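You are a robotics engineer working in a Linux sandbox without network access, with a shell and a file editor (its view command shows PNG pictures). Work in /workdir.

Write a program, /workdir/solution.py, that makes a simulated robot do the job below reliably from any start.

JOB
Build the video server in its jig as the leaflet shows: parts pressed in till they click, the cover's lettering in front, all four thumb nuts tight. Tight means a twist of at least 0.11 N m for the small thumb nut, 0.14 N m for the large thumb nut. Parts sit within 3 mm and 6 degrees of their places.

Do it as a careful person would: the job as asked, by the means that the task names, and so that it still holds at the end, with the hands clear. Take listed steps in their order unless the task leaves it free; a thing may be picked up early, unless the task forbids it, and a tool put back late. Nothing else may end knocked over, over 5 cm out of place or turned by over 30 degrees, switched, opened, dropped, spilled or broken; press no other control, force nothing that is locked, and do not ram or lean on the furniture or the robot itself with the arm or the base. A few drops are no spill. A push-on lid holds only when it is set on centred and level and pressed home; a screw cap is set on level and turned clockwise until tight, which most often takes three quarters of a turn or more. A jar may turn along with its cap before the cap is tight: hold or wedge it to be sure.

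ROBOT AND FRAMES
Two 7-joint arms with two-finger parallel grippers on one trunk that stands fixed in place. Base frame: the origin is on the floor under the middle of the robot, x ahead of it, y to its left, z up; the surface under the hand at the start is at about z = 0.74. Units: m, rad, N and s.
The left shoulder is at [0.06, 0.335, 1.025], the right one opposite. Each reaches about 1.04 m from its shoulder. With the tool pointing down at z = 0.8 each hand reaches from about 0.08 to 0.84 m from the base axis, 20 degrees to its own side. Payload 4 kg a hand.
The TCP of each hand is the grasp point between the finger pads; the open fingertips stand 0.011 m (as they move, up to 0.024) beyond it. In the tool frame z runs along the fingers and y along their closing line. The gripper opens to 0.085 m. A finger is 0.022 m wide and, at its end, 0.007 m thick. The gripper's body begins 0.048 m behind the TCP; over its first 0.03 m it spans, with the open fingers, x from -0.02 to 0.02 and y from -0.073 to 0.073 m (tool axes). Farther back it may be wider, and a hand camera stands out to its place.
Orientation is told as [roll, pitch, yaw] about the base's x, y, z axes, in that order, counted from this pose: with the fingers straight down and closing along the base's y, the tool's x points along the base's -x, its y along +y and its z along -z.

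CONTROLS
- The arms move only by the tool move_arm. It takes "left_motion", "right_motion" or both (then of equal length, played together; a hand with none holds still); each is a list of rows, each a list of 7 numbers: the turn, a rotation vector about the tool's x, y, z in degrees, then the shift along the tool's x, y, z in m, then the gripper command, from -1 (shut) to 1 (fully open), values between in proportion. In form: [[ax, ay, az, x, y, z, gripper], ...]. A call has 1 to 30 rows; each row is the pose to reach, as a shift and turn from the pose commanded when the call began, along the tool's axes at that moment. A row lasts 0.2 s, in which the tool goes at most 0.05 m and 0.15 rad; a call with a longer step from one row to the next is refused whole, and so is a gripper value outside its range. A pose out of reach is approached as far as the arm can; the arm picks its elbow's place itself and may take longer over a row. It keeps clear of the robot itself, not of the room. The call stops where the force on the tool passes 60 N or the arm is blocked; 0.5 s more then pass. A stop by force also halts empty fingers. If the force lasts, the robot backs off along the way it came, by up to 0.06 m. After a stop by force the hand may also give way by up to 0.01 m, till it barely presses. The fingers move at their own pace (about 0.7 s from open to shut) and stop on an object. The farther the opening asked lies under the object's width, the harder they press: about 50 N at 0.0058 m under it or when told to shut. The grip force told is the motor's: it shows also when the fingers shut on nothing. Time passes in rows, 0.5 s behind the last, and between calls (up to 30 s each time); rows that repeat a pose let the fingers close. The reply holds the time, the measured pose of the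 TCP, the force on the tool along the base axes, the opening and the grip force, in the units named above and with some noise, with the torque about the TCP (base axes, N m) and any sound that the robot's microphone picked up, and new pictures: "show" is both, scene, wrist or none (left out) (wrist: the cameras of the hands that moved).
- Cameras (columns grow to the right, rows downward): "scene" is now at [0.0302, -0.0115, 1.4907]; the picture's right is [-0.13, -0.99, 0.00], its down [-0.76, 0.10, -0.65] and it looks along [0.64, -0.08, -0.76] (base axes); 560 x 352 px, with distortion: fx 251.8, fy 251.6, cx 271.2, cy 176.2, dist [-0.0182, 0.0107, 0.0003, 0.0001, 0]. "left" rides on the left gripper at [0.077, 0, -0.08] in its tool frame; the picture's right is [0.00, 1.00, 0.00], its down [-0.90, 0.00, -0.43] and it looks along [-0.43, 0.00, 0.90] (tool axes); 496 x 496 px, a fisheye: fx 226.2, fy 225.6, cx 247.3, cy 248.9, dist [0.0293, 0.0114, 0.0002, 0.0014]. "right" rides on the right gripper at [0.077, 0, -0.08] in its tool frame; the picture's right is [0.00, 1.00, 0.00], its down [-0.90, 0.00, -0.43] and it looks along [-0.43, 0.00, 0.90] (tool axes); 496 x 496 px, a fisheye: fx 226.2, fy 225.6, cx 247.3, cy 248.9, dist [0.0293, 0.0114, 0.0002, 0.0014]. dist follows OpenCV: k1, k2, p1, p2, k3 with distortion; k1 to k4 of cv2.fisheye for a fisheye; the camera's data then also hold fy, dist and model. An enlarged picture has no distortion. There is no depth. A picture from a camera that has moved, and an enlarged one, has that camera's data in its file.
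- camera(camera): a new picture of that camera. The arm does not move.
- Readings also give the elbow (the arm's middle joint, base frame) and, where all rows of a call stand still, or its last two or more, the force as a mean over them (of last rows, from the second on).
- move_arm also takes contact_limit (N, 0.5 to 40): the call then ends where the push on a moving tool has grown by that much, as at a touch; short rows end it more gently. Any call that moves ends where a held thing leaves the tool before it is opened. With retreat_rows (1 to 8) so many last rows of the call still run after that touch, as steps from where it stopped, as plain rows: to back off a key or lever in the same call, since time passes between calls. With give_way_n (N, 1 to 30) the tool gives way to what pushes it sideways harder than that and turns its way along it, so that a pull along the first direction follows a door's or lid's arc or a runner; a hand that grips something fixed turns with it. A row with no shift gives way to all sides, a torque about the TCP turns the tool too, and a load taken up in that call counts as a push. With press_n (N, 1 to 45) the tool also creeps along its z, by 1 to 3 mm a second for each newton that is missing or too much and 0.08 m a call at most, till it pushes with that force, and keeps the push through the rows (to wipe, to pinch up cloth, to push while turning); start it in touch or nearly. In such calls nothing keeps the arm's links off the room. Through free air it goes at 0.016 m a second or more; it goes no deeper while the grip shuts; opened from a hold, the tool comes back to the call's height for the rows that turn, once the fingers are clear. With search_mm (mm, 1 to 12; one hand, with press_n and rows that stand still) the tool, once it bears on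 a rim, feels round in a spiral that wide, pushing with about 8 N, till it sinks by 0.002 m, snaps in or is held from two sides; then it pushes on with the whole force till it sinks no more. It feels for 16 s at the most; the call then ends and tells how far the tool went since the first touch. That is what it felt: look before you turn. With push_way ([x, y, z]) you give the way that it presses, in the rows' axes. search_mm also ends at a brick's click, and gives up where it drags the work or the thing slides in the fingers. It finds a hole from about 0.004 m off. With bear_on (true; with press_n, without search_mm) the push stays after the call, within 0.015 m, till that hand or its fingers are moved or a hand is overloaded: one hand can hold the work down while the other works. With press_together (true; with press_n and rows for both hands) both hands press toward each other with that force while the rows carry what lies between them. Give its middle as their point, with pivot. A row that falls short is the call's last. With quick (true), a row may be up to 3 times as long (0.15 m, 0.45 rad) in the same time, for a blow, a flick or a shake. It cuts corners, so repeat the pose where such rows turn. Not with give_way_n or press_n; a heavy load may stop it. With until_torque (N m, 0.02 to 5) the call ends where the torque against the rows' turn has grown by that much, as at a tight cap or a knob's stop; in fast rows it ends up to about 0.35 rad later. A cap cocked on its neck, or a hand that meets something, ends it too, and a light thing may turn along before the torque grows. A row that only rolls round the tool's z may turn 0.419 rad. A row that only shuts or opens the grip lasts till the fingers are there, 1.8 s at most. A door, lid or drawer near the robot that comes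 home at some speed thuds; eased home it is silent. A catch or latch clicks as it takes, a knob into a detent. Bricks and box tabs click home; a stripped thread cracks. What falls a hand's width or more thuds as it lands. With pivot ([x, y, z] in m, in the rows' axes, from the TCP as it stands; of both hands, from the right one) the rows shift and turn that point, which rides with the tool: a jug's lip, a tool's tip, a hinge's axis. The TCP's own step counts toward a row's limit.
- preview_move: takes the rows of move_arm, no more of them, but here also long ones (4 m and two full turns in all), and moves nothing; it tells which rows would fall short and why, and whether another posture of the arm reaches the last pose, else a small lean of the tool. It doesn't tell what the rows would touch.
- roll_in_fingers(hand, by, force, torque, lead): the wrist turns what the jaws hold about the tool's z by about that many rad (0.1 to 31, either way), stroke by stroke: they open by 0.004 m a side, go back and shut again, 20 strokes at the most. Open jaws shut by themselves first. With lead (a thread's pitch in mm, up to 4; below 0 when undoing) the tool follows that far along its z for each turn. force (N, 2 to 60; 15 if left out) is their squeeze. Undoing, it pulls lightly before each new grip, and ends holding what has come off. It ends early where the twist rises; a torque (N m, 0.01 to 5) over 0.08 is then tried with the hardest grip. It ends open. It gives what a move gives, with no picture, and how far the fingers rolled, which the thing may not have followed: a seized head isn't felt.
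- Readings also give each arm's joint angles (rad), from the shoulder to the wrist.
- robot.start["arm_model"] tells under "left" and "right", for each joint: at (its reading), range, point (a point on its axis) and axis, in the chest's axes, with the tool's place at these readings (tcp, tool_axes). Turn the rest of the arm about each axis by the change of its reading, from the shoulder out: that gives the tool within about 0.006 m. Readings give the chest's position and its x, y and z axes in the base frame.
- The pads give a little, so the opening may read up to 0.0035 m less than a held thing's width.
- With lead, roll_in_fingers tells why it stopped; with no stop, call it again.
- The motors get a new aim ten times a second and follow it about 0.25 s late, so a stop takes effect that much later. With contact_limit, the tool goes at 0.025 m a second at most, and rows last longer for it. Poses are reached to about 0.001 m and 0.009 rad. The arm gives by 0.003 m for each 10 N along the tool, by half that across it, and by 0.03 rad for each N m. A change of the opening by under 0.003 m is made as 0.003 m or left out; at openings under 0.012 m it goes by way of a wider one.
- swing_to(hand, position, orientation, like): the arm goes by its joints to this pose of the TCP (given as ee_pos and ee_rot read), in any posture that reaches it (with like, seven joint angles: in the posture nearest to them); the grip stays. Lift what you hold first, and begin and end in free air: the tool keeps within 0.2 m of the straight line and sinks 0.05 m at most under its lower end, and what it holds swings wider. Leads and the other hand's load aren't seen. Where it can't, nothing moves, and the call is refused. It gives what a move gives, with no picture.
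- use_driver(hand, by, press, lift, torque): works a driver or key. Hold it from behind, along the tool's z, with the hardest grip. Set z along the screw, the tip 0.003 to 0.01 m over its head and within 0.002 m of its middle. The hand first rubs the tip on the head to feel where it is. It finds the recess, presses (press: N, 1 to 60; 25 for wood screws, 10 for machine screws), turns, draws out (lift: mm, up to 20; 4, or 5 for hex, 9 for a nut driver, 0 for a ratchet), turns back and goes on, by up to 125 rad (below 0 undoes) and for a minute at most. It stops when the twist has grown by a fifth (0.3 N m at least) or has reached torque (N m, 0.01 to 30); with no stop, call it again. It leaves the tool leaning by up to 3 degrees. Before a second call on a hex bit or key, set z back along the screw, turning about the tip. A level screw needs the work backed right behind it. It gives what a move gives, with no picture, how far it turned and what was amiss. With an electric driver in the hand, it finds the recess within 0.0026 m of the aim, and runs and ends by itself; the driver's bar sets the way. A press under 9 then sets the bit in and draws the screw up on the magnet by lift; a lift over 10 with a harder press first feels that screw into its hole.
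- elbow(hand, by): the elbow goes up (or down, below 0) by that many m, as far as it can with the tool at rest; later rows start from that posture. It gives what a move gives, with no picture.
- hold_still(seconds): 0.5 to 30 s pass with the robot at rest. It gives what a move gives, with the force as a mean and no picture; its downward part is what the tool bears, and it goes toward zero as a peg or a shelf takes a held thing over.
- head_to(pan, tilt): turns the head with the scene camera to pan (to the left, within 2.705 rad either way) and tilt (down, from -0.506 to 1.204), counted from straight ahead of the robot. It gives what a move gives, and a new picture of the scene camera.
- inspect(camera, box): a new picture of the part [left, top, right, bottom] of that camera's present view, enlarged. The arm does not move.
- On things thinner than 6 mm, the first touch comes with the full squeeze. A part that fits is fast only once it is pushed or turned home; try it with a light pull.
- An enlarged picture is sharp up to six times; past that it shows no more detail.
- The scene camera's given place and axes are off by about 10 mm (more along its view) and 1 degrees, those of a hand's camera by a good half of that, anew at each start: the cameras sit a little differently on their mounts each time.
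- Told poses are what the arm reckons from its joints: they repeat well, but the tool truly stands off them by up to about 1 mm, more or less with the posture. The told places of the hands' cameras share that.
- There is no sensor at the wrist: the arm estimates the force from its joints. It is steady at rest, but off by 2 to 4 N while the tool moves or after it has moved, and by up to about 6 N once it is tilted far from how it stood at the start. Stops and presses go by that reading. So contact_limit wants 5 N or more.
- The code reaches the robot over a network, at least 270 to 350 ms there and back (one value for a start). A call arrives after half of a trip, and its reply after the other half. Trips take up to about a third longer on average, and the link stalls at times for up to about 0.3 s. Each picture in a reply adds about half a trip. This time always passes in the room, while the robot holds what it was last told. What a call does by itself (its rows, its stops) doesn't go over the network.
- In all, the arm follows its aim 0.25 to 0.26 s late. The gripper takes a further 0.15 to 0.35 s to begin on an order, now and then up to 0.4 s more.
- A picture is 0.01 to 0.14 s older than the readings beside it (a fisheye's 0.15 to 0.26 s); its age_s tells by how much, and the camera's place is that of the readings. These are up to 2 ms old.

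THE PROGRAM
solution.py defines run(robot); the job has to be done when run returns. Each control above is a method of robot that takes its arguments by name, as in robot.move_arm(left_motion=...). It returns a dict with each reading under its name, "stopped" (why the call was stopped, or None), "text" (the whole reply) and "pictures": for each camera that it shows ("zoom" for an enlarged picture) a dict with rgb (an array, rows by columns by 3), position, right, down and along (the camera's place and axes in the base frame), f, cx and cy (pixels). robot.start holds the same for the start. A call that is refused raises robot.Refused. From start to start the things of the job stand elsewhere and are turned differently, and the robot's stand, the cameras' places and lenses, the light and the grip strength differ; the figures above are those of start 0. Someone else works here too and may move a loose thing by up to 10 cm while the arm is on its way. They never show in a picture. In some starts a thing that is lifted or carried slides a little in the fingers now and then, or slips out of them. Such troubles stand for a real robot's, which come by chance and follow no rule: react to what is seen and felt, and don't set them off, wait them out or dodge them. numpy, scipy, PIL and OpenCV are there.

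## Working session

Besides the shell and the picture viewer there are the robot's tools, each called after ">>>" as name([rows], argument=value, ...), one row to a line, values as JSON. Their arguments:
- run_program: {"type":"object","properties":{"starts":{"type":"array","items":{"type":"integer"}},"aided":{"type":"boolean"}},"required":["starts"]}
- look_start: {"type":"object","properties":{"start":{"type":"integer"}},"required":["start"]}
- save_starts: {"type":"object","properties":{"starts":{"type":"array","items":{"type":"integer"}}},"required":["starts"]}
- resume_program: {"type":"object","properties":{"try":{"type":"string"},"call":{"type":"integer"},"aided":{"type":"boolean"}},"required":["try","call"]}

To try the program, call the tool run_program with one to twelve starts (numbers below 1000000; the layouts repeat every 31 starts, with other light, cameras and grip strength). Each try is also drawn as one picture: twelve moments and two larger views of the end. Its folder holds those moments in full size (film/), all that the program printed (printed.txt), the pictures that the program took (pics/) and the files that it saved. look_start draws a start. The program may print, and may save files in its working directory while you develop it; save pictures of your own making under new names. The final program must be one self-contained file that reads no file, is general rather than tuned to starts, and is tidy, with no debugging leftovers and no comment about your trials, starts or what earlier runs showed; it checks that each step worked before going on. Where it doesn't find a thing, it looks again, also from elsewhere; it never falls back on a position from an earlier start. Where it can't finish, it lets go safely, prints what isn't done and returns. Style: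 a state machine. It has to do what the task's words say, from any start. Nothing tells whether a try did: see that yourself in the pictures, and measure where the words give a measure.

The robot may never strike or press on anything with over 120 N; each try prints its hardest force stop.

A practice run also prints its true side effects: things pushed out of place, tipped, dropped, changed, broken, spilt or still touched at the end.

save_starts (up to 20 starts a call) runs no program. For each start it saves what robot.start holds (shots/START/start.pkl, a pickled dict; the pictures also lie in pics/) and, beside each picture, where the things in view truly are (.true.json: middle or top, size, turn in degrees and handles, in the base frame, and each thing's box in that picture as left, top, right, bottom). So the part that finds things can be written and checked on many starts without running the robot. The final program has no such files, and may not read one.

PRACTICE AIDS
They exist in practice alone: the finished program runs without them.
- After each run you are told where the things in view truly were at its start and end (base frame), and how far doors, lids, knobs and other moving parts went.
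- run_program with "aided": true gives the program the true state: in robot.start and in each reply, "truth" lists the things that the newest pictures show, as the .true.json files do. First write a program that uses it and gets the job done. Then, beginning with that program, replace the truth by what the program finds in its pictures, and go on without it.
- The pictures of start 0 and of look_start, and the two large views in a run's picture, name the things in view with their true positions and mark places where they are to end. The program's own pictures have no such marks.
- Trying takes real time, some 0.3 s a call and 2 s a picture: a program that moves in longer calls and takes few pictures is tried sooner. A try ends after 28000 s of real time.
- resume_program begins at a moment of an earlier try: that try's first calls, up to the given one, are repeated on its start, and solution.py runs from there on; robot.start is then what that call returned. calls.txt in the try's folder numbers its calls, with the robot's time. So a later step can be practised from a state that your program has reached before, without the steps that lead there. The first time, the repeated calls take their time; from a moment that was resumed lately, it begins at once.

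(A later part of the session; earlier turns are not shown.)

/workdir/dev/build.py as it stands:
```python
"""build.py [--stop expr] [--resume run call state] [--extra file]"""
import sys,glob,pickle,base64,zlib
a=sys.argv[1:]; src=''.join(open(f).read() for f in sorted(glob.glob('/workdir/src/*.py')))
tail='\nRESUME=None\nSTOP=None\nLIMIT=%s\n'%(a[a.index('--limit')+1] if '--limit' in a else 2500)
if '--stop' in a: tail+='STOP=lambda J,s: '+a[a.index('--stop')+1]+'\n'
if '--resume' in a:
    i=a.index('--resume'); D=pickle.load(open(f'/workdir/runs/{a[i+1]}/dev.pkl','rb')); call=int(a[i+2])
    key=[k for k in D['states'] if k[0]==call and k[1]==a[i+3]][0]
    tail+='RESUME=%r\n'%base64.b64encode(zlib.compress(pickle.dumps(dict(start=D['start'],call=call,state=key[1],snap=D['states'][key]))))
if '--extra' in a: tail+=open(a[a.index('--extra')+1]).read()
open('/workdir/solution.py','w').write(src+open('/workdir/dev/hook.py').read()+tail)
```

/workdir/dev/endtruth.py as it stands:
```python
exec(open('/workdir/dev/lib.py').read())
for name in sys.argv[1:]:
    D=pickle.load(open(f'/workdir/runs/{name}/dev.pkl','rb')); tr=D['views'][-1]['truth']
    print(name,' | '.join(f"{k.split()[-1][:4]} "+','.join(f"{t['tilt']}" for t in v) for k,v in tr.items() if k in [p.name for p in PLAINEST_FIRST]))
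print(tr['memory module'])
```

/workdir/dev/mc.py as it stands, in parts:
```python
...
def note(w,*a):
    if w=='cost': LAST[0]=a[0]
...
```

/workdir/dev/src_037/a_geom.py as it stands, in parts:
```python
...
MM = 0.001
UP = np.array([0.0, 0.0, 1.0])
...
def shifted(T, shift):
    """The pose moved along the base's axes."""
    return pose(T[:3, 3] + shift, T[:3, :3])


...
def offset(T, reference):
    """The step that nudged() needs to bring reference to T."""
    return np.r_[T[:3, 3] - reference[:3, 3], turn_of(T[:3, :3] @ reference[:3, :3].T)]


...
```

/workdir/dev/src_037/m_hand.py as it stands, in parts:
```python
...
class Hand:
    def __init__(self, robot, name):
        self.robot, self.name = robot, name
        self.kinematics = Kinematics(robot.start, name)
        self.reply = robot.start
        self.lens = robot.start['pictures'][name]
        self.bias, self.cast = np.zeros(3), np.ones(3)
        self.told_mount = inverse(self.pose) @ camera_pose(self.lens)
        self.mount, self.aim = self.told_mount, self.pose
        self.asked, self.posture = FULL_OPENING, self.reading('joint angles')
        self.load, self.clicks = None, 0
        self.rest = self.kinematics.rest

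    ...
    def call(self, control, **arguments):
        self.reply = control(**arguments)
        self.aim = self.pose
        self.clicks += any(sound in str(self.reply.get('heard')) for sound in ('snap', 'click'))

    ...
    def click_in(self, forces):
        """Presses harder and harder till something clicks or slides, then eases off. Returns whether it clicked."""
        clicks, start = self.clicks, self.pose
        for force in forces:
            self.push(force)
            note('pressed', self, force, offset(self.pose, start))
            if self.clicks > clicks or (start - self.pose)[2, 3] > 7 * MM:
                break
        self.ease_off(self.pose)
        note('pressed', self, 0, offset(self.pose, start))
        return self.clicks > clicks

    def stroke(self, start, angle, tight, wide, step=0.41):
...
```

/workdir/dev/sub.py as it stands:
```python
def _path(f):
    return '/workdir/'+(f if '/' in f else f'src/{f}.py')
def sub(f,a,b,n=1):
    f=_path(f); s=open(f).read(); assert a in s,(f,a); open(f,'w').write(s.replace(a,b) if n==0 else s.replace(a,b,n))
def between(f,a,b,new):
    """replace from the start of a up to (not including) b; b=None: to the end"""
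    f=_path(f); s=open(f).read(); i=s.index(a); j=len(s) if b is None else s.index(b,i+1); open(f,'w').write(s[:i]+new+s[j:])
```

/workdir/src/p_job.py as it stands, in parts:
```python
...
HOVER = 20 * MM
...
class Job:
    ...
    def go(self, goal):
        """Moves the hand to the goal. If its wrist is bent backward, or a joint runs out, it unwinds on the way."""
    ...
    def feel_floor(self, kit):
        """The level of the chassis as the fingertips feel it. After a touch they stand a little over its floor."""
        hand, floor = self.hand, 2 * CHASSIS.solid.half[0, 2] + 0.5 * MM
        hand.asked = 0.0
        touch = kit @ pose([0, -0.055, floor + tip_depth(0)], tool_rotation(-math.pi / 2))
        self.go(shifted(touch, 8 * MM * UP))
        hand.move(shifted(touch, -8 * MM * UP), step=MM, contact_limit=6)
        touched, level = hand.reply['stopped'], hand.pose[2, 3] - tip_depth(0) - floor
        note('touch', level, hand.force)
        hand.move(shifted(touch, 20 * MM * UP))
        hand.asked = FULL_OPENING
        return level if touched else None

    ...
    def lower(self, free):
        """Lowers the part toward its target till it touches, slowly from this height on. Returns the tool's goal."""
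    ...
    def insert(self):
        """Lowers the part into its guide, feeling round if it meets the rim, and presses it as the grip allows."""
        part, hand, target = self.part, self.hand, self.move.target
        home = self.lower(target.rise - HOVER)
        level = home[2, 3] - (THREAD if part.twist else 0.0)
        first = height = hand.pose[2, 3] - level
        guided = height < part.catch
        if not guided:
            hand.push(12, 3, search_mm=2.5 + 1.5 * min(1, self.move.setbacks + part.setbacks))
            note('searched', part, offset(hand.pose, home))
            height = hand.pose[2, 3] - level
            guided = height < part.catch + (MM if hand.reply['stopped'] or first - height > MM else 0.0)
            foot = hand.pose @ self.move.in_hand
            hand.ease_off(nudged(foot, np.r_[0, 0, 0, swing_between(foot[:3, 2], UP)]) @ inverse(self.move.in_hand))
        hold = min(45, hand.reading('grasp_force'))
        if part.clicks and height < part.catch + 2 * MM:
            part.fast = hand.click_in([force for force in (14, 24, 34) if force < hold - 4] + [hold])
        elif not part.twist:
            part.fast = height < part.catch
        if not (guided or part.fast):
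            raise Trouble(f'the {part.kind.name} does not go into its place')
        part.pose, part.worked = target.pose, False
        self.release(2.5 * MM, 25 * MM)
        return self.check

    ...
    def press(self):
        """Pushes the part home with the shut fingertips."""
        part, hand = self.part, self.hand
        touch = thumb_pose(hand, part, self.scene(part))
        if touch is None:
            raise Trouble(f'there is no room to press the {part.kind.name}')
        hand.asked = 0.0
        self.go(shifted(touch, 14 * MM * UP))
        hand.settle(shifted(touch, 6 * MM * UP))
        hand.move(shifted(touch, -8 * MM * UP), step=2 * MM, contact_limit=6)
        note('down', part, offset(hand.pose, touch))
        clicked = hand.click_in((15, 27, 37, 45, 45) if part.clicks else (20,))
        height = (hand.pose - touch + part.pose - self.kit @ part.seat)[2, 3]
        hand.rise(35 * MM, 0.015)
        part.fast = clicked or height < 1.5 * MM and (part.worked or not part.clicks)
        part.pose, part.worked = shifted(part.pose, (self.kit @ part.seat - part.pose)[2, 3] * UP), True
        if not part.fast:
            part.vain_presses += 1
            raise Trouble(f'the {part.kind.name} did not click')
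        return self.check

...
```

```bash
cd /workdir && grep -n "TROUBLE" runs/038_start5/log.txt runs/038_start6/log.txt | cut -c1-140; python dev/endtruth.py 038_start11 038_start3 038_start5 038_start6 | head -4; grep -h -A12 "# plan memory" runs/038_start3/log.txt | grep -v "== \|cost" | cut -c1-170 | head -14;  grep -h -A8 "# plan cool" runs/038_start11/log.txt | grep -v "== \|cost" | cut -c1-170 | head -14
```

```text
runs/038_start5/log.txt:64:[115 269s] !! TROUBLE the small thumb nut does not go into its place
runs/038_start5/log.txt:142:[245 693s] !! TROUBLE it found no way there; nothing moved
runs/038_start5/log.txt:148:[248 698s] !! TROUBLE it found no way there; nothing moved
runs/038_start5/log.txt:270:[358 954s] !! TROUBLE the hand did not get through: stopped in row 9 (left hand): the held thing left the tool; 
runs/038_start5/log.txt:328:[433 1121s] !! TROUBLE the hand did not get through: stopped in row 1 (left hand): the held thing left the tool;
runs/038_start5/log.txt:344:[458 1178s] !! TROUBLE the memory module did not come up
runs/038_start5/log.txt:564:[718 1813s] !! TROUBLE the hand did not get through: stopped in row 4 (right hand): the held thing left the tool
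runs/038_start6/log.txt:161:[266 740s] !! TROUBLE the power block did not click
038_start11 boar 0 | cove 0 | nut 0,0 | sink 0 | modu 0 | card 1 | bloc 0 | fan 0 | cage 0 | disk 0,0 | nut 0,0
038_start3 boar 0 | cove 0 | nut 0,0 | sink 0 | modu 0 | card 1 | bloc 0 | fan 0 | cage 0 | disk 0,0 | nut 0,0
038_start5 boar 0 | cove 0 | nut 0,0 | sink 0 | modu 0 | card 1 | bloc 0 | fan 0 | cage 0 | disk 0,0 | nut 0,0
038_start6 boar 0 | cove 0 | nut 0,0 | sink 0 | modu 0 | card 0 | bloc 0 | fan 0 | cage 0 | disk 0,0 | nut 0,0
[302 788s] # plan memory module left tool [-1.69  0.   45.85] z [ 0.07 -0.   -1.  ] y [-1.   -0.   -0.07] w 3.0  [-42.   21.   11.6] tilts [3, 4]
[305 806s] # pregrasp memory module 0.71 [ 0.3  -0.41  0.01  0.04 -0.36  0.01] err [ 0.32 -0.12 -0.33] tilt 0/0
[307 810s] # gripped memory module 0.0032 0.003 38.1
[311 817s] # in hand memory module 0.67 [ 0.05 -0.15  0.06  0.01  0.32  0.11] err [ 0.6   0.36 -0.44] tilt 0/1
[311 817s] # server 0.58 [-0.43  0.3  -0.   -0.   -0.    0.13]
[314 822s]     move_arm {'contact_limit': 7} stopped in row 6 (left hand): CONTACT 
[314 822s] # down memory module [-0.02 -0.59  6.26  0.06 -0.1  -0.06] F [1.5 0.3 1.4] w 0.0029
[315 840s]     move_arm {'press_n': 12, 'push_way': [-0.12, 0.15, 0.98], 'search_mm': 2.5}  {'the left tool went since the first touch': [0.0014, 0.0005, -0.0016]}
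[315 840s] # searched memory module [ 1.28  0.01  4.36 -0.35  0.24  0.74] F [ 0.92 -1.24  9.36] w 0.0032
[317 843s] # pressed 14 [-0.2  -0.2  -0.1   0.12 -0.29 -0.06] F [-1.9   1.91 12.15] w 0.0032
[362 950s] # plan cooling fan right tool [-1.56 -0.   27.13] z [ 0.07  0.   -1.  ] y [-1.    0.   -0.07] w 40.0  [-4.  35.  33.5] tilts [4, 4]
[363 960s]     off right 26 [ 0.35  0.23  2.63 -0.4  -0.3   0.06] F [-0.2 -0.8  0.9] w 0.0601 0.1
[365 962s] # pregrasp cooling fan 0.8 [-0.34 -0.56 -0.05  0.02  0.05  0.  ] err [-1.22 -0.53 -0.51] tilt 0/0
[367 966s] # gripped cooling fan 0.0402 0.04 37.9
[371 973s] # slid 0.5713 0.5903 [ -0.24   0.21  -0.62 -29.18   3.71  -4.6 ]
[371 973s] # in hand cooling fan 0.57 [-0.02  0.31  0.08 -0.16  0.43  0.11] err [-1.27 -0.41 -0.91] tilt 1/4
[371 973s] # server 0.62 [-0.42  0.31  0.   -0.    0.   -0.02]
```

```bash
cd /workdir && N=30 dev/lr 038_start5 100 135; echo ...; N=30 dev/lr 038_start5 236 262; echo ...; N=30 dev/lr 038_start6 250 275
```

```text
[100 232s] # recognise small thumb nut 1.02/0.88 1.02/0.88 0.70/0.53 err [ 0.61 -0.47  1.44] tilt 0/0
[100 232s] # plan small thumb nut left tool [-0.  -0.  27.5] z [ 0.  0. -1.] y [-0.5   0.87  0.  ] w 15.0  [32.  -6.  16.6] tilts [0, 0]
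[103 239s] # pregrasp small thumb nut 0.78 [0.27 0.13 0.01 0.01 0.03 0.  ] err [ 0.89 -0.33  1.45] tilt 0/0
[105 243s] # gripped small thumb nut 0.016 0.015 37.8
[109 250s] # in hand small thumb nut 0.81 [ 0.35 -0.13  0.08  0.   -0.23  0.  ] err [-0.05 -0.53  1.37] tilt 1/1
[109 250s] # server 0.71 [-0.53  0.34  0.   -0.    0.   -0.21]
[113 257s]     move_arm {'contact_limit': 7} stopped in row 7 (left hand): CONTACT 
[113 257s] # down small thumb nut [ 1.01 -0.22  4.86  0.32  0.18 -0.22] F [0.  0.8 1.4] w 0.0148
[114 268s]     move_arm {'press_n': 12, 'push_way': [0.07, 0.17, 0.98], 'search_mm': 2.5} stopped in row 3 (left hand): it sank and bears again, or is held from two sides {'the left tool wen
[114 268s] # searched small thumb nut [ 1.31  0.08  4.26 -0.25 -0.21 -0.62] F [ 0.36 -0.66  7.85] w 0.0148
[115 269s] !! TROUBLE the small thumb nut does not go into its place
[119 274s] # in hand small thumb nut 0.83 [ 3.02 -0.04  0.66  0.03 -0.46  0.  ] err [-1.7  -2.19  4.92] tilt 1/1
[119 274s] # server 0.74 [ 0.2  -0.15 -0.   -0.   -0.    0.23]
[123 279s]     move_arm {'contact_limit': 7} stopped in row 5 (left hand): CONTACT 
[123 279s] # down small thumb nut [-0.01  0.34  9.24  0.   -0.13  0.18] F [-1.4  0.5  2.3] w 0.0148
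[124 285s]     move_arm {'press_n': 12, 'push_way': [0.07, 0.18, 0.98], 'search_mm': 4.0} stopped in row 3 (left hand): it sank and bears again, or is held from two sides {'the left tool wen
[124 285s] # searched small thumb nut [-2.91 -0.96  3.04 -0.82 -0.54 -0.33] F [-0.72  1.18  8.81] w 0.0148
[129 290s] # check small thumb nut 0.77 [-0.14  0.24 -0.08  0.01 -0.33  0.  ] err [ 1.09 -0.73  0.72] tilt 0/0
[129 290s] # stroke [612.12 -75.73 791.73 127.55 127.01   0.  ] 4.9
...
[239 676s] # pregrasp power block 0.87 [-0.01 -0.01 -0.17  0.01  0.14 -0.04] err [ 0.61 -0.45  0.56] tilt 90/90
[241 681s] # gripped power block 0.0321 0.032 37.9
[244 690s]     move_arm {}  {'left hand out of reach, approached as far as the arm can': 'row 9 (row 9: joint 5, 7 at its end (1 is at the shoulder); short by 0.004 m and 0.105 rad)'}
[244 690s]     off left 21 [-48.91  70.05   5.61  32.28  19.73 -60.58] F [-2.4  2.9  3.3] w 0.0321 37.8
[244 690s]     short left [-48.91  70.05   5.61  32.28  19.73 -60.58] [1.058, 0.747, 0.707, 2.271, -3.081, 0.234, -3.037] margin 0.12
[245 693s] !! TROUBLE it found no way there; nothing moved
[247 697s]     move_arm {}  {'left hand out of reach, approached as far as the arm can': 'row 2 (row 2: joint 5, 7 at its end (1 is at the shoulder); short by 0.005 m and 0.035 rad)'}
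[247 697s]     off left 12 [-40.41  61.65 202.91  26.45  17.99 -50.54] F [-3.8  2.7  3.7] w 0.0321 37.8
[247 697s]     short left [-40.41  61.65 202.91  26.45  17.99 -50.54] [1.494, 0.377, 1.189, 2.004, -3.042, -0.45, -3.081] margin 1.0
[248 698s] !! TROUBLE it found no way there; nothing moved
[252 708s] # in hand power block 0.82 [ 1.76 -0.14  0.66  0.02  1.93 -0.06] err [ 0.01 -0.34  1.14] tilt 88/87
[255 713s]     move_arm {'contact_limit': 7} stopped in row 8 (left hand): CONTACT 
[255 713s] # down power block [ 0.32  0.13  0.28 -0.25 -0.05 -0.08] F [-3.3  1.9  2.7] w 0.0321
[261 726s]     move_arm {}  {'left hand out of reach, approached as far as the arm can': 'row 9 (row 9: joint 5, 7 at its end (1 is at the shoulder); short by 0.003 m and 0.07 rad)'}
[261 726s]     off left 26 [ -51.82   18.43   53.93    9.81  -30.9  -100.35] F [-1.6  2.6  1.9] w 0.0435 0.0
[261 726s]     short left [ -51.82   18.43   53.93    9.81  -30.9  -100.35] [-0.096, 0.468, -0.183, 1.782, -3.079, -0.62, -3.046] margin 1.0
...
[250 711s] # pressed 24 [ 0.1   0.1  -0.1  -0.23 -0.23 -0.06] F [-2.24  0.73 22.58] w 0.032
[251 713s] # pressed 36.5 [ 0.1   0.1  -0.3  -0.17 -0.8  -0.06] F [-3.81  1.69 35.35] w 0.032
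[252 714s] # pressed 0 [ 0.1   0.1  -0.2  -0.23 -0.69 -0.06] F [ 1.6 -0.3 -1. ] w 0.032
[256 718s] # check power block 0.83 [ 0.3  -0.72 -0.21 -1.25 -0.07  0.09] err [ 0.5   0.08 -0.82] tilt 1/0
[259 728s]     move_arm {'contact_limit': 6} stopped in row 7 (left hand): CONTACT 
[259 728s] # down power block [-0.06 -0.11  0.2   0.06 -0.22  0.08] F [ 2.1  0.6 -1.7] w 0.0
[260 730s] # pressed 15 [ 0.1   0.   -0.1  -0.23 -0.24  0.  ] F [ 0.22  1.82 11.9 ] w 0.0
[261 732s] # pressed 27 [ 0.    0.   -0.2  -0.35 -0.69 -0.05] F [-1.93  2.79 25.39] w 0.0
[262 734s] # pressed 37 [ 0.1  -0.1  -0.2  -0.34 -0.92 -0.05] F [-3.48  3.79 36.32] w 0.0
[263 736s] # pressed 45 [ 0.1  -0.1  -0.3  -0.38 -1.23 -0.11] F [-4.89  5.14 45.88] w 0.0
[264 738s] # pressed 45 [ 0.1  -0.1  -0.3  -0.38 -1.23 -0.11] F [-4.45  5.28 47.69] w 0.0
[265 739s] # pressed 0 [ 0.2  -0.2   0.1  -0.27 -0.96 -0.05] F [0.4 0.8 0.8] w 0.0
[266 740s] !! TROUBLE the power block did not click
[270 749s] # server 0.65 [ 1.27 -0.41  0.    0.    0.    0.27]
```

```bash
cd /workdir && N=30 W=260 dev/lr 038_start6 236 250; echo; N=30 W=200 dev/lr 038_start6 270 292; echo; grep -h "heard" runs/038_start6/log.txt | cut -c1-200 | head -20
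```

```text
[239 691s] # pregrasp power block 0.85 [ 0.28 -0.3  -0.04 -0.4  -0.   -0.01] err [ 0.51 -0.55 -0.19] tilt 1/0
[241 696s] # gripped power block 0.032 0.032 36.9
[245 702s] # in hand power block 0.83 [-0.16  0.1   0.16 -0.07 -0.77  0.2 ] err [ 0.74  0.2  -0.15] tilt 1/1
[245 702s] # server 0.54 [-0.61 -0.12 -0.    0.    0.    0.08]
[248 708s]     move_arm {'contact_limit': 7} stopped in row 8 (left hand): CONTACT {'heard': 'snap'}
[248 708s] # down power block [-0.01  0.01 -0.15 -0.34 -0.06  0.05] F [ 0.4 -0.4 -2.2] w 0.032
[249 709s] # pressed 14 [ 0.1   0.1  -0.1  -0.17  0.    0.06] F [-2.86  1.1  12.17] w 0.032
[250 711s] # pressed 24 [ 0.1   0.1  -0.1  -0.23 -0.23 -0.06] F [-2.24  0.73 22.58] w 0.032

[270 749s] # server 0.65 [ 1.27 -0.41  0.    0.    0.    0.27]
[277 766s] # recognise power block 1.05/0.85 1.05/0.85 0.90/0.71 err [ 0.17 -0.01 -0.9 ] tilt 0/0
[280 777s]     move_arm {'contact_limit': 6} stopped in row 6 (left hand): CONTACT 
[280 777s] # down power block [-0.42 -0.32  0.31  0.22  0.3  -0.09] F [1.7 1.  0. ] w 0.0
[281 779s] # pressed 15 [-0.1   0.1  -0.2  -0.31 -0.62 -0.  ] F [-0.23  1.59 12.26] w 0.0
[282 781s] # pressed 27 [-0.1   0.1  -0.3  -0.47 -0.9  -0.11] F [-2.92  3.02 25.73] w 0.0
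[283 783s] # pressed 37 [-0.3   0.2  -0.3  -0.57 -1.22 -0.11] F [-3.86  3.61 36.55] w 0.0
[284 785s] # pressed 45 [-0.3   0.1  -0.3  -0.52 -1.38 -0.11] F [-5.32  4.37 45.74] w 0.0
[285 787s] # pressed 45 [-0.3   0.1  -0.3  -0.52 -1.38  0.  ] F [-5.66  4.6  47.59] w 0.0
[286 788s] # pressed 0 [-0.7   0.1   0.1  -0.37 -1.28 -0.11] F [0.3 0.9 2.1] w 0.0
[289 791s] # check power block 0.78 [ 0.11  0.18  0.12 -0.31 -0.07 -0.33] err [ 0.26  0.24 -0.48] tilt 1/0

[248 708s]     move_arm {'contact_limit': 7} stopped in row 8 (left hand): CONTACT {'heard': 'snap'}
[334 884s]     move_arm {'press_n': 36.9, 'push_way': [-0.17, -0.14, 0.98]}  {'heard': 'snap'}
[363 955s]     move_arm {'press_n': 31.6, 'push_way': [-0.13, 0.17, 0.98]}  {'heard': 'snap'}
[390 1022s]     move_arm {'press_n': 36.6, 'push_way': [0.19, -0.11, 0.98]}  {'heard': 'snap'}
[415 1071s]     move_arm {'press_n': 24, 'push_way': [0.1, 0.17, 0.98]}  {'heard': 'snap'}
[455 1156s]     move_arm {'press_n': 27, 'push_way': [-0.07, -0.19, 0.98]}  {'heard': 'snap'}
[482 1208s]     move_arm {'press_n': 24, 'push_way': [-0.2, 0.07, 0.98]}  {'heard': 'snap'}
[507 1256s]     move_arm {'press_n': 36.9, 'push_way': [-0.19, 0.08, 0.98]}  {'heard': 'snap'}
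```

```bash
cd /workdir && cat > dev/p.py <<'EOF'
exec(open('/workdir/dev/sub.py').read())
sub('m_hand',"self.load, self.clicks = None, 0","self.load, self.clicked = None, False")
sub('m_hand',"self.clicks += any(","self.clicked |= any(")
sub('m_hand','''        """Presses harder and harder till something clicks or slides, then eases off. Returns whether it clicked."""
        clicks, start = self.clicks, self.pose
''','''        """Presses harder and harder till something has clicked or slides, then eases off."""
        start = self.pose
''')
sub('m_hand',"if self.clicks > clicks or (start","if self.clicked or (start")
sub('m_hand',"""        note('pressed', self, 0, offset(self.pose, start))
        return self.clicks > clicks
""","""        note('pressed', self, 0, offset(self.pose, start))
""")
sub('p_job',"""        home = self.lower(target.rise - HOVER)
""","""        hand.clicked = False
        home = self.lower(target.rise - HOVER)
""")
sub('p_job',"""            part.fast = hand.click_in([force for force in (14, 24, 34) if force < hold - 4] + [hold])
""","""            hand.click_in([force for force in (14, 24, 34) if force < hold - 4] + [hold])
            part.fast = hand.clicked
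""")
sub('p_job',"""        hand.asked = 0.0
        self.go(shifted(touch, 14 * MM * UP))
""","""        hand.asked, hand.clicked = 0.0, False
        self.go(shifted(touch, 14 * MM * UP))
""")
sub('p_job',"clicked = hand.click_in((15,","hand.click_in((15,")
sub('p_job',"part.fast = clicked or height","part.fast = hand.clicked or height")
EOF
python dev/p.py; N=30 W=250 dev/lr 038_start5 225 240; echo; N=14 W=250 dev/lr 038_start5 262 310; grep -h "short " runs/03[78]*/log.txt | cut -c1-170; tail -n +236 runs/038_start5/calls.txt | head -12 | cut -c1-220
```

```text
[225 641s] # closing [0.548, 0.0, 0.765] -104.0 0.0209
[228 645s] # check small thumb nut 0.81 [ 0.02 -0.11  0.31  0.09  0.34  0.  ] err [0.04 0.12 1.16] tilt 0/0
[235 659s] # recognise power block 1.18/0.78 1.16/0.78 0.79/0.54 err [ 0.62 -0.45  0.71] tilt 90/90
[235 659s] # plan power block left tool [ 0.   19.74 30.08] z [ 0.   -0.71 -0.71] y [-1. -0.  0.] w 32.0 aside [ 10.   200.    -0.01] tilts [45, 45]
[239 676s] # pregrasp power block 0.87 [-0.01 -0.01 -0.17  0.01  0.14 -0.04] err [ 0.61 -0.45  0.56] tilt 90/90

[267 755s] # recognise power block 1.16/0.82 1.16/0.83 0.87/0.62 err [ 0.08 -0.44  0.63] tilt 90/90
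[267 755s] # plan power block left tool [ 0.   19.74 30.08] z [ 0.   -0.71 -0.71] y [1. 0. 0.] w 32.0 aside [ 10.   200.    -0.01] tilts [45, 45]
[270 766s] # pregrasp power block 0.84 [ 0.43 -0.32 -0.04  0.01  0.01 -0.  ] err [ 0.51 -0.76  0.59] tilt 90/90
[272 771s] # gripped power block 0.0321 0.032 38.0
[276 780s] # slid 0.6703 0.7967 [  3.03   1.63  -0.06  45.71 -78.41   0.46]
[276 780s] # in hand power block 0.8 [-2.39 -0.09  2.48 -0.04 -5.2   0.02] err [ 1.49 -0.39  1.23] tilt 5/5
[278 784s]     move_arm {'contact_limit': 7} stopped in row 7 (left hand): CONTACT 
[278 784s] # down power block [ 0.24 -0.44 -0.31  0.06 -0.19  0.25] F [-3.5  3.9  3.8] w 0.0321
[286 800s] # recognise power block 1.06/0.81 1.06/0.81 0.77/0.52 err [ 1.06 -0.4   0.31] tilt 0/0
[286 800s] # plan power block left tool [ 0.    0.   39.91] z [ 0. -0. -1.] y [1. 0. 0.] w 32.0  [ 8.  76.  11.6] tilts [0, 0]
[289 809s] # pregrasp power block 0.8 [-0.05 -0.06 -0.03  0.1  -0.19 -0.  ] err [ 0.97 -0.49  0.28] tilt 0/0
[291 814s] # gripped power block 0.0321 0.032 37.9
[295 821s] # in hand power block 0.79 [-0.47 -0.12 -0.14  0.03  0.42  0.  ] err [0.81 0.13 0.82] tilt 1/1
[295 821s] # server 0.64 [ 0.01 -0.59 -0.    0.   -0.    0.2 ]
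[244 690s]     move_arm {}  {'left hand out of reach, approached as far as the arm can': 'row 9 (row 9: joint 5, 7 at its end (1 is at the shoulder); short by 0.004 m and
[244 690s]     short left [-48.91  70.05   5.61  32.28  19.73 -60.58] [1.058, 0.747, 0.707, 2.271, -3.081, 0.234, -3.037] margin 0.12
[247 697s]     move_arm {}  {'left hand out of reach, approached as far as the arm can': 'row 2 (row 2: joint 5, 7 at its end (1 is at the shoulder); short by 0.005 m and
[247 697s]     short left [-40.41  61.65 202.91  26.45  17.99 -50.54] [1.494, 0.377, 1.189, 2.004, -3.042, -0.45, -3.081] margin 1.0
[261 726s]     move_arm {}  {'left hand out of reach, approached as far as the arm can': 'row 9 (row 9: joint 5, 7 at its end (1 is at the shoulder); short by 0.003 m and
[261 726s]     short left [ -51.82   18.43   53.93    9.81  -30.9  -100.35] [-0.096, 0.468, -0.183, 1.782, -3.079, -0.62, -3.046] margin 1.0
236 668.9 s move_arm
237 674.8 s move_arm
238 676.1 s hold_still
239 676.4 s inspect
240 679.0 s move_arm
241 681.1 s move_arm
242 682.5 s move_arm
243 687.8 s move_arm
244 690.4 s move_arm
245 693.2 s move_arm
246 695.7 s move_arm
247 696.9 s move_arm
```

```bash
cd /workdir && python dev/build.py --limit 3600
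```

```text
(no output)
```

>>> run_program(starts=[7,13,14,16,17,18], aided=true)

```text
start 7: the program ran to its end; ended at 2441 s after 936 calls; force stops 0; side effects: none; picture: runs/039_start7/film.png
truly, at the start (base frame, m): main board middle [0.73, -0.04, 0.766], turned -90.0 degrees; server cover middle [0.74, 0.165, 0.804], turned -90.0 degrees; small thumb nut middle [0.593, 0.065, 0.753], turned 70.0 degrees; small thumb nut middle [0.58, 0.13, 0.753], turned -90.0 degrees; heat sink middle [0.704, -0.147, 0.76], turned 103.0 degrees; memory module middle [0.635, 0.11, 0.763], turned -90.0 degrees; network card middle [0.573, 0.192, 0.753], turned 62.0 degrees; power block middle [0.654, 0.232, 0.758], turned -172.0 degrees; cooling fan middle [0.602, -0.376, 0.753], turned -109.0 degrees; disk cage middle [0.73, -0.25, 0.763], turned -90.0 degrees; small disk middle [0.735, -0.33, 0.783], turned -90.0 degrees; small disk middle [0.735, -0.39, 0.783], turned -90.0 degrees; large thumb nut middle [0.616, -0.226, 0.754], turned 167.0 degrees; large thumb nut middle [0.6, -0.275, 0.754], turned -90.0 degrees; server chassis middle [0.58, -0.07, 0.797], turned -90.0 degrees; server kit board middle [0.655, -0.07, 0.749], turned -90.0 degrees
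truly, at the end (base frame, m): main board middle [0.579, -0.036, 0.766], turned -90.0 degrees; server cover middle [0.58, -0.071, 0.808], turned -90.0 degrees; small thumb nut middle [0.547, -0.001, 0.765], turned 19.0 degrees; small thumb nut middle [0.611, -0.077, 0.765], turned -135.0 degrees; heat sink middle [0.575, -0.036, 0.774], turned 90.0 degrees; memory module middle [0.537, -0.05, 0.775], turned -90.0 degrees; network card middle [0.57, -0.079, 0.78], turned 90.0 degrees; power block middle [0.587, 0.005, 0.773], turned 90.0 degrees; cooling fan middle [0.575, -0.036, 0.787], turned -90.0 degrees; disk cage middle [0.579, -0.133, 0.767], turned -91.0 degrees; small disk middle [0.579, -0.148, 0.791], turned -90.0 degrees; small disk middle [0.58, -0.118, 0.791], turned -91.0 degrees; large thumb nut middle [0.579, 0.029, 0.843], turned 20.0 degrees; large thumb nut middle [0.579, -0.171, 0.843], turned -115.0 degrees
Trouble: the small thumb nut has moved
Trouble: the small thumb nut is not where it was
Trouble: it found no way there; nothing moved
Trouble: it found no way there; nothing moved
Trouble: it found no way there; nothing moved
Trouble: it found no way there; nothing moved
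Trouble: the hand did not get through: stopped in row 6 (right hand): the held thing left the tool; the commanded pose is now the measured one
Trouble: the hand did not get through: stopped in row 4 (right hand): the held thing left the tool; the commanded pose is now the measured one
Trouble: the large thumb nut does not seem to be in its place
Trouble: the large thumb nut is not where it was
Trouble: the hand did not get through: stopped in row 1 (right hand): the held thing left the tool; the commanded pose is now the measured one
The server is built.
seated 14 calls 932 pics 181 cpu 476

start 13: the program ran to its end; ended at 2961 s after 1107 calls; force stops 0; side effects: none; picture: runs/039_start13/film.png
truly, at the start (base frame, m): main board middle [0.73, -0.04, 0.766], turned -90.0 degrees; server cover middle [0.74, 0.165, 0.804], turned -90.0 degrees; small thumb nut middle [0.589, 0.1, 0.753], turned 67.0 degrees; small thumb nut middle [0.58, 0.13, 0.753], turned -90.0 degrees; heat sink middle [0.689, -0.183, 0.76], turned 84.0 degrees; memory module middle [0.635, 0.11, 0.763], turned -90.0 degrees; network card middle [0.628, 0.297, 0.753], turned 41.0 degrees; power block middle [0.574, 0.295, 0.758], turned 82.0 degrees; cooling fan middle [0.682, -0.436, 0.753], turned -157.0 degrees; disk cage middle [0.73, -0.25, 0.763], turned -90.0 degrees; small disk middle [0.735, -0.33, 0.783], turned -90.0 degrees; small disk middle [0.735, -0.39, 0.783], turned -90.0 degrees; large thumb nut middle [0.606, -0.216, 0.754], turned -143.0 degrees; large thumb nut middle [0.613, -0.291, 0.754], turned 32.0 degrees; server chassis middle [0.58, -0.07, 0.797], turned -90.0 degrees; server kit board middle [0.655, -0.07, 0.749], turned -90.0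 degrees
truly, at the end (base frame, m): main board middle [0.58, -0.036, 0.766], turned -90.0 degrees; server cover middle [0.58, -0.071, 0.808], turned -90.0 degrees; small thumb nut middle [0.548, 0.0, 0.765], turned 37.0 degrees; small thumb nut middle [0.612, -0.077, 0.765], turned -112.0 degrees; memory module middle [0.538, -0.05, 0.775], turned -90.0 degrees; disk cage middle [0.58, -0.132, 0.767], turned -90.0 degrees; small disk middle [0.58, -0.117, 0.791], turned -90.0 degrees; large thumb nut middle [0.58, -0.17, 0.843], turned 177.0 degrees; large thumb nut middle [0.58, 0.03, 0.843], turned 0.0 degrees
Trouble: the fingers met something on their way to the small thumb nut
Trouble: the small thumb nut is not where it was
Trouble: the fingers met something on their way to the disk cage
Trouble: the fingers met something on their way to the disk cage
Trouble: the fingers met something on their way to the disk cage
Trouble: the fingers met something on their way to the disk cage
Trouble: the fingers met something on their way to the disk cage
Trouble: the fingers met something on their way to the disk cage
Trouble: the fingers met something on their way to the disk cage
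Trouble: the fingers met something on their way to the disk cage
Trouble: the fingers met something on their way to the disk cage
Trouble: the fingers met something on their way to the disk cage
Trouble: the fingers met something on their way to the disk cage
Trouble: the fingers met something on their way to the disk cage
Trouble: the disk cage does not seem to be in its place
Trouble: the large thumb nut has moved
Trouble: the large thumb nut is not where it was
The server is built.
seated 14 calls 1107 pics 243 cpu 631

start 14: the program ran to its end; ended at 2343 s after 850 calls; force stops 1, the hardest at 60 N; side effects: none; picture: runs/039_start14/film.png
truly, at the start (base frame, m): main board middle [0.729, -0.017, 0.766], turned 171.0 degrees; server cover middle [0.74, 0.165, 0.804], turned -90.0 degrees; small thumb nut middle [0.592, 0.114, 0.753], turned -64.0 degrees; small thumb nut middle [0.577, 0.149, 0.753], turned 176.0 degrees; heat sink middle [0.744, -0.134, 0.76], turned 12.0 degrees; memory module middle [0.635, 0.11, 0.763], turned -90.0 degrees; network card middle [0.629, 0.237, 0.753], turned 6.0 degrees; power block middle [0.566, 0.28, 0.758], turned -34.0 degrees; cooling fan middle [0.586, -0.384, 0.753], turned 61.0 degrees; disk cage middle [0.73, -0.25, 0.763], turned -90.0 degrees; small disk middle [0.735, -0.33, 0.783], turned -90.0 degrees; small disk middle [0.735, -0.39, 0.783], turned -90.0 degrees; large thumb nut middle [0.6, -0.225, 0.754], turned -90.0 degrees; large thumb nut middle [0.6, -0.275, 0.754], turned -90.0 degrees; server chassis middle [0.58, -0.07, 0.797], turned -90.0 degrees; server kit board middle [0.655, -0.07, 0.749], turned -90.0 degrees
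truly, at the end (base frame, m): main board middle [0.579, -0.035, 0.766], turned -90.0 degrees; server cover middle [0.581, -0.07, 0.808], turned -90.0 degrees; small thumb nut middle [0.612, -0.075, 0.765], turned -80.0 degrees; small thumb nut middle [0.548, 0.001, 0.765], turned 144.0 degrees; memory module middle [0.537, -0.049, 0.775], turned -90.0 degrees; large thumb nut middle [0.58, -0.169, 0.843], turned -119.0 degrees; large thumb nut middle [0.58, 0.031, 0.843], turned -103.0 degrees
Trouble: the hand did not get through: out of reach
Trouble: the hand did not get through: out of reach
Trouble: the hand did not get through: stopped in row 18 (left hand): the force on the tool passed its limit at 60 N (the readings are from after the stop); the commanded pose is now the measured one
Trouble: it found no way there; nothing moved
Trouble: row 22 steps farther than a row can; nothing moved
Trouble: row 22 steps farther than a row can; nothing moved
The server is built.
seated 14 calls 847 pics 158 cpu 386

start 16: the program ran to its end; ended at 2123 s after 753 calls; force stops 0; side effects: none; picture: runs/039_start16/film.png
truly, at the start (base frame, m): main board middle [0.73, -0.04, 0.766], turned -90.0 degrees; server cover middle [0.74, 0.165, 0.804], turned -90.0 degrees; small thumb nut middle [0.58, 0.08, 0.753], turned -90.0 degrees; small thumb nut middle [0.58, 0.13, 0.753], turned -90.0 degrees; heat sink middle [0.735, -0.186, 0.76], turned -17.0 degrees; memory module middle [0.635, 0.11, 0.763], turned -90.0 degrees; network card middle [0.592, 0.288, 0.753], turned 50.0 degrees; power block middle [0.674, 0.319, 0.753], turned 114.0 degrees; cooling fan middle [0.584, -0.341, 0.753], turned 170.0 degrees; disk cage middle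 [0.73, -0.25, 0.763], turned -90.0 degrees; small disk middle [0.735, -0.33, 0.783], turned -90.0 degrees; small disk middle [0.735, -0.39, 0.783], turned -90.0 degrees; large thumb nut middle [0.6, -0.225, 0.754], turned -90.0 degrees; large thumb nut middle [0.6, -0.275, 0.754], turned -90.0 degrees; server chassis middle [0.58, -0.07, 0.797], turned -90.0 degrees; server kit board middle [0.655, -0.07, 0.749], turned -90.0 degrees
truly, at the end (base frame, m): main board middle [0.579, -0.036, 0.766], turned -90.0 degrees; server cover middle [0.58, -0.071, 0.808], turned -90.0 degrees; small thumb nut middle [0.612, -0.077, 0.765], turned -135.0 degrees; small thumb nut middle [0.548, 0.0, 0.765], turned -106.0 degrees; memory module middle [0.537, -0.05, 0.775], turned -90.0 degrees; power block middle [0.587, 0.005, 0.773], turned 90.0 degrees; large thumb nut middle [0.58, -0.17, 0.843], turned -103.0 degrees; large thumb nut middle [0.58, 0.03, 0.843], turned -101.0 degrees
Trouble: there is no way to hold the power block
Trouble: there is no way to hold the power block
Trouble: there is no way to hold the power block
Trouble: there is no way to hold the power block
The server is built.
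seated 14 calls 753 pics 149 cpu 462

start 17: the program ran to its end; ended at 1579 s after 574 calls; force stops 0; side effects: none; picture: runs/039_start17/film.png
truly, at the start (base frame, m): main board middle [0.73, -0.04, 0.766], turned -90.0 degrees; server cover middle [0.74, 0.165, 0.804], turned -90.0 degrees; small thumb nut middle [0.58, 0.08, 0.753], turned -90.0 degrees; small thumb nut middle [0.593, 0.116, 0.753], turned 34.0 degrees; heat sink middle [0.758, -0.15, 0.76], turned -147.0 degrees; memory module middle [0.635, 0.11, 0.763], turned -90.0 degrees; network card middle [0.566, 0.299, 0.753], turned 53.0 degrees; power block middle [0.608, 0.227, 0.758], turned -31.0 degrees; cooling fan middle [0.608, -0.431, 0.753], turned -40.0 degrees; disk cage middle [0.73, -0.25, 0.763], turned -90.0 degrees; small disk middle [0.735, -0.33, 0.783], turned -90.0 degrees; small disk middle [0.735, -0.39, 0.783], turned -90.0 degrees; large thumb nut middle [0.6, -0.225, 0.754], turned -90.0 degrees; large thumb nut middle [0.6, -0.275, 0.754], turned -90.0 degrees; server chassis middle [0.58, -0.07, 0.797], turned -90.0 degrees; server kit board middle [0.655, -0.07, 0.749], turned -90.0 degrees
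truly, at the end (base frame, m): main board middle [0.579, -0.035, 0.766], turned -90.0 degrees; server cover middle [0.579, -0.069, 0.808], turned -90.0 degrees; small thumb nut middle [0.548, 0.001, 0.765], turned -115.0 degrees; small thumb nut middle [0.612, -0.075, 0.765], turned 15.0 degrees; heat sink middle [0.575, -0.035, 0.774], turned -90.0 degrees; memory module middle [0.537, -0.049, 0.775], turned -90.0 degrees; disk cage middle [0.58, -0.131, 0.767], turned -90.0 degrees; small disk middle [0.579, -0.146, 0.791], turned -90.0 degrees; large thumb nut middle [0.579, -0.169, 0.843], turned -102.0 degrees; large thumb nut middle [0.58, 0.031, 0.843], turned -114.0 degrees
Trouble: the server cover does not seem to be in its place
The server is built.
seated 14 calls 574 pics 101 cpu 177

start 18: the program ran to its end; ended at 1655 s after 613 calls; force stops 0; side effects: none; picture: runs/039_start18/film.png
truly, at the start (base frame, m): main board middle [0.73, -0.04, 0.766], turned -90.0 degrees; server cover middle [0.74, 0.165, 0.804], turned -90.0 degrees; small thumb nut middle [0.58, 0.08, 0.753], turned -90.0 degrees; small thumb nut middle [0.58, 0.13, 0.753], turned -90.0 degrees; heat sink middle [0.694, -0.148, 0.76], turned 102.0 degrees; memory module middle [0.635, 0.11, 0.763], turned -90.0 degrees; network card middle [0.577, 0.202, 0.753], turned -32.0 degrees; power block middle [0.572, 0.275, 0.758], turned -164.0 degrees; cooling fan middle [0.602, -0.367, 0.753], turned -144.0 degrees; disk cage middle [0.763, -0.171, 0.763], turned -1.0 degrees; small disk middle [0.735, -0.33, 0.783], turned -90.0 degrees; small disk middle [0.735, -0.39, 0.783], turned -90.0 degrees; large thumb nut middle [0.6, -0.225, 0.754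], turned -90.0 degrees; large thumb nut middle [0.6, -0.275, 0.754], turned -90.0 degrees; server chassis middle [0.58, -0.07, 0.797], turned -90.0 degrees; server kit board middle [0.655, -0.07, 0.749], turned -90.0 degrees
truly, at the end (base frame, m): main board middle [0.579, -0.035, 0.766], turned -90.0 degrees; server cover middle [0.58, -0.07, 0.808], turned -90.0 degrees; small thumb nut middle [0.612, -0.076, 0.765], turned -134.0 degrees; small thumb nut middle [0.548, 0.001, 0.765], turned -115.0 degrees; heat sink middle [0.575, -0.035, 0.774], turned 90.0 degrees; memory module middle [0.537, -0.049, 0.775], turned -90.0 degrees; large thumb nut middle [0.58, -0.17, 0.843], turned -100.0 degrees; large thumb nut middle [0.58, 0.03, 0.843], turned -106.0 degrees
Trouble: the power block has moved
The server is built.
seated 14 calls 613 pics 107 cpu 190
```

```bash
cd /workdir && for s in 7 13 14 16 17 18; do echo == $s; grep "TROUBLE" runs/039_start$s/log.txt | cut -c1-90 | sed 's/!! TROUBLE //' | head -20; done
```

```text
== 7
[102 240s] the small thumb nut has moved
[115 265s] the small thumb nut is not where it was
[273 773s] it found no way there; nothing moved
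[276 778s] it found no way there; nothing moved
[279 782s] it found no way there; nothing moved
[282 786s] it found no way there; nothing moved
[617 1522s] the hand did not get through: stopped in row 6 (right hand): the he
[654 1634s] the hand did not get through: stopped in row 4 (right hand): the he
[728 1825s] the large thumb nut does not seem to be in its place
[738 1845s] the large thumb nut is not where it was
[867 2218s] the hand did not get through: stopped in row 1 (right hand): the he
== 13
[103 245s] the fingers met something on their way to the small thumb nut
[170 475s] the small thumb nut is not where it was
[526 1393s] the fingers met something on their way to the disk cage
[541 1438s] the fingers met something on their way to the disk cage
[556 1477s] the fingers met something on their way to the disk cage
[571 1522s] the fingers met something on their way to the disk cage
[612 1629s] the fingers met something on their way to the disk cage
[627 1666s] the fingers met something on their way to the disk cage
[642 1710s] the fingers met something on their way to the disk cage
[658 1750s] the fingers met something on their way to the disk cage
[699 1853s] the fingers met something on their way to the disk cage
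[715 1892s] the fingers met something on their way to the disk cage
[731 1932s] the fingers met something on their way to the disk cage
[751 1980s] the fingers met something on their way to the disk cage
[812 2138s] the disk cage does not seem to be in its place
[1036 2738s] the large thumb nut has moved
[1047 2759s] the large thumb nut is not where it was
== 14
[274 771s] the hand did not get through: out of reach
[279 784s] the hand did not get through: out of reach
[304 841s] the hand did not get through: stopped in row 18 (left hand): the for
[307 846s] it found no way there; nothing moved
[335 918s] row 22 steps farther than a row can; nothing moved
[339 932s] row 22 steps farther than a row can; nothing moved
== 16
[281 815s] there is no way to hold the power block
[292 867s] there is no way to hold the power block
[303 921s] there is no way to hold the power block
[314 974s] there is no way to hold the power block
== 17
[461 1177s] the server cover does not seem to be in its place
== 18
[217 650s] the power block has moved
```

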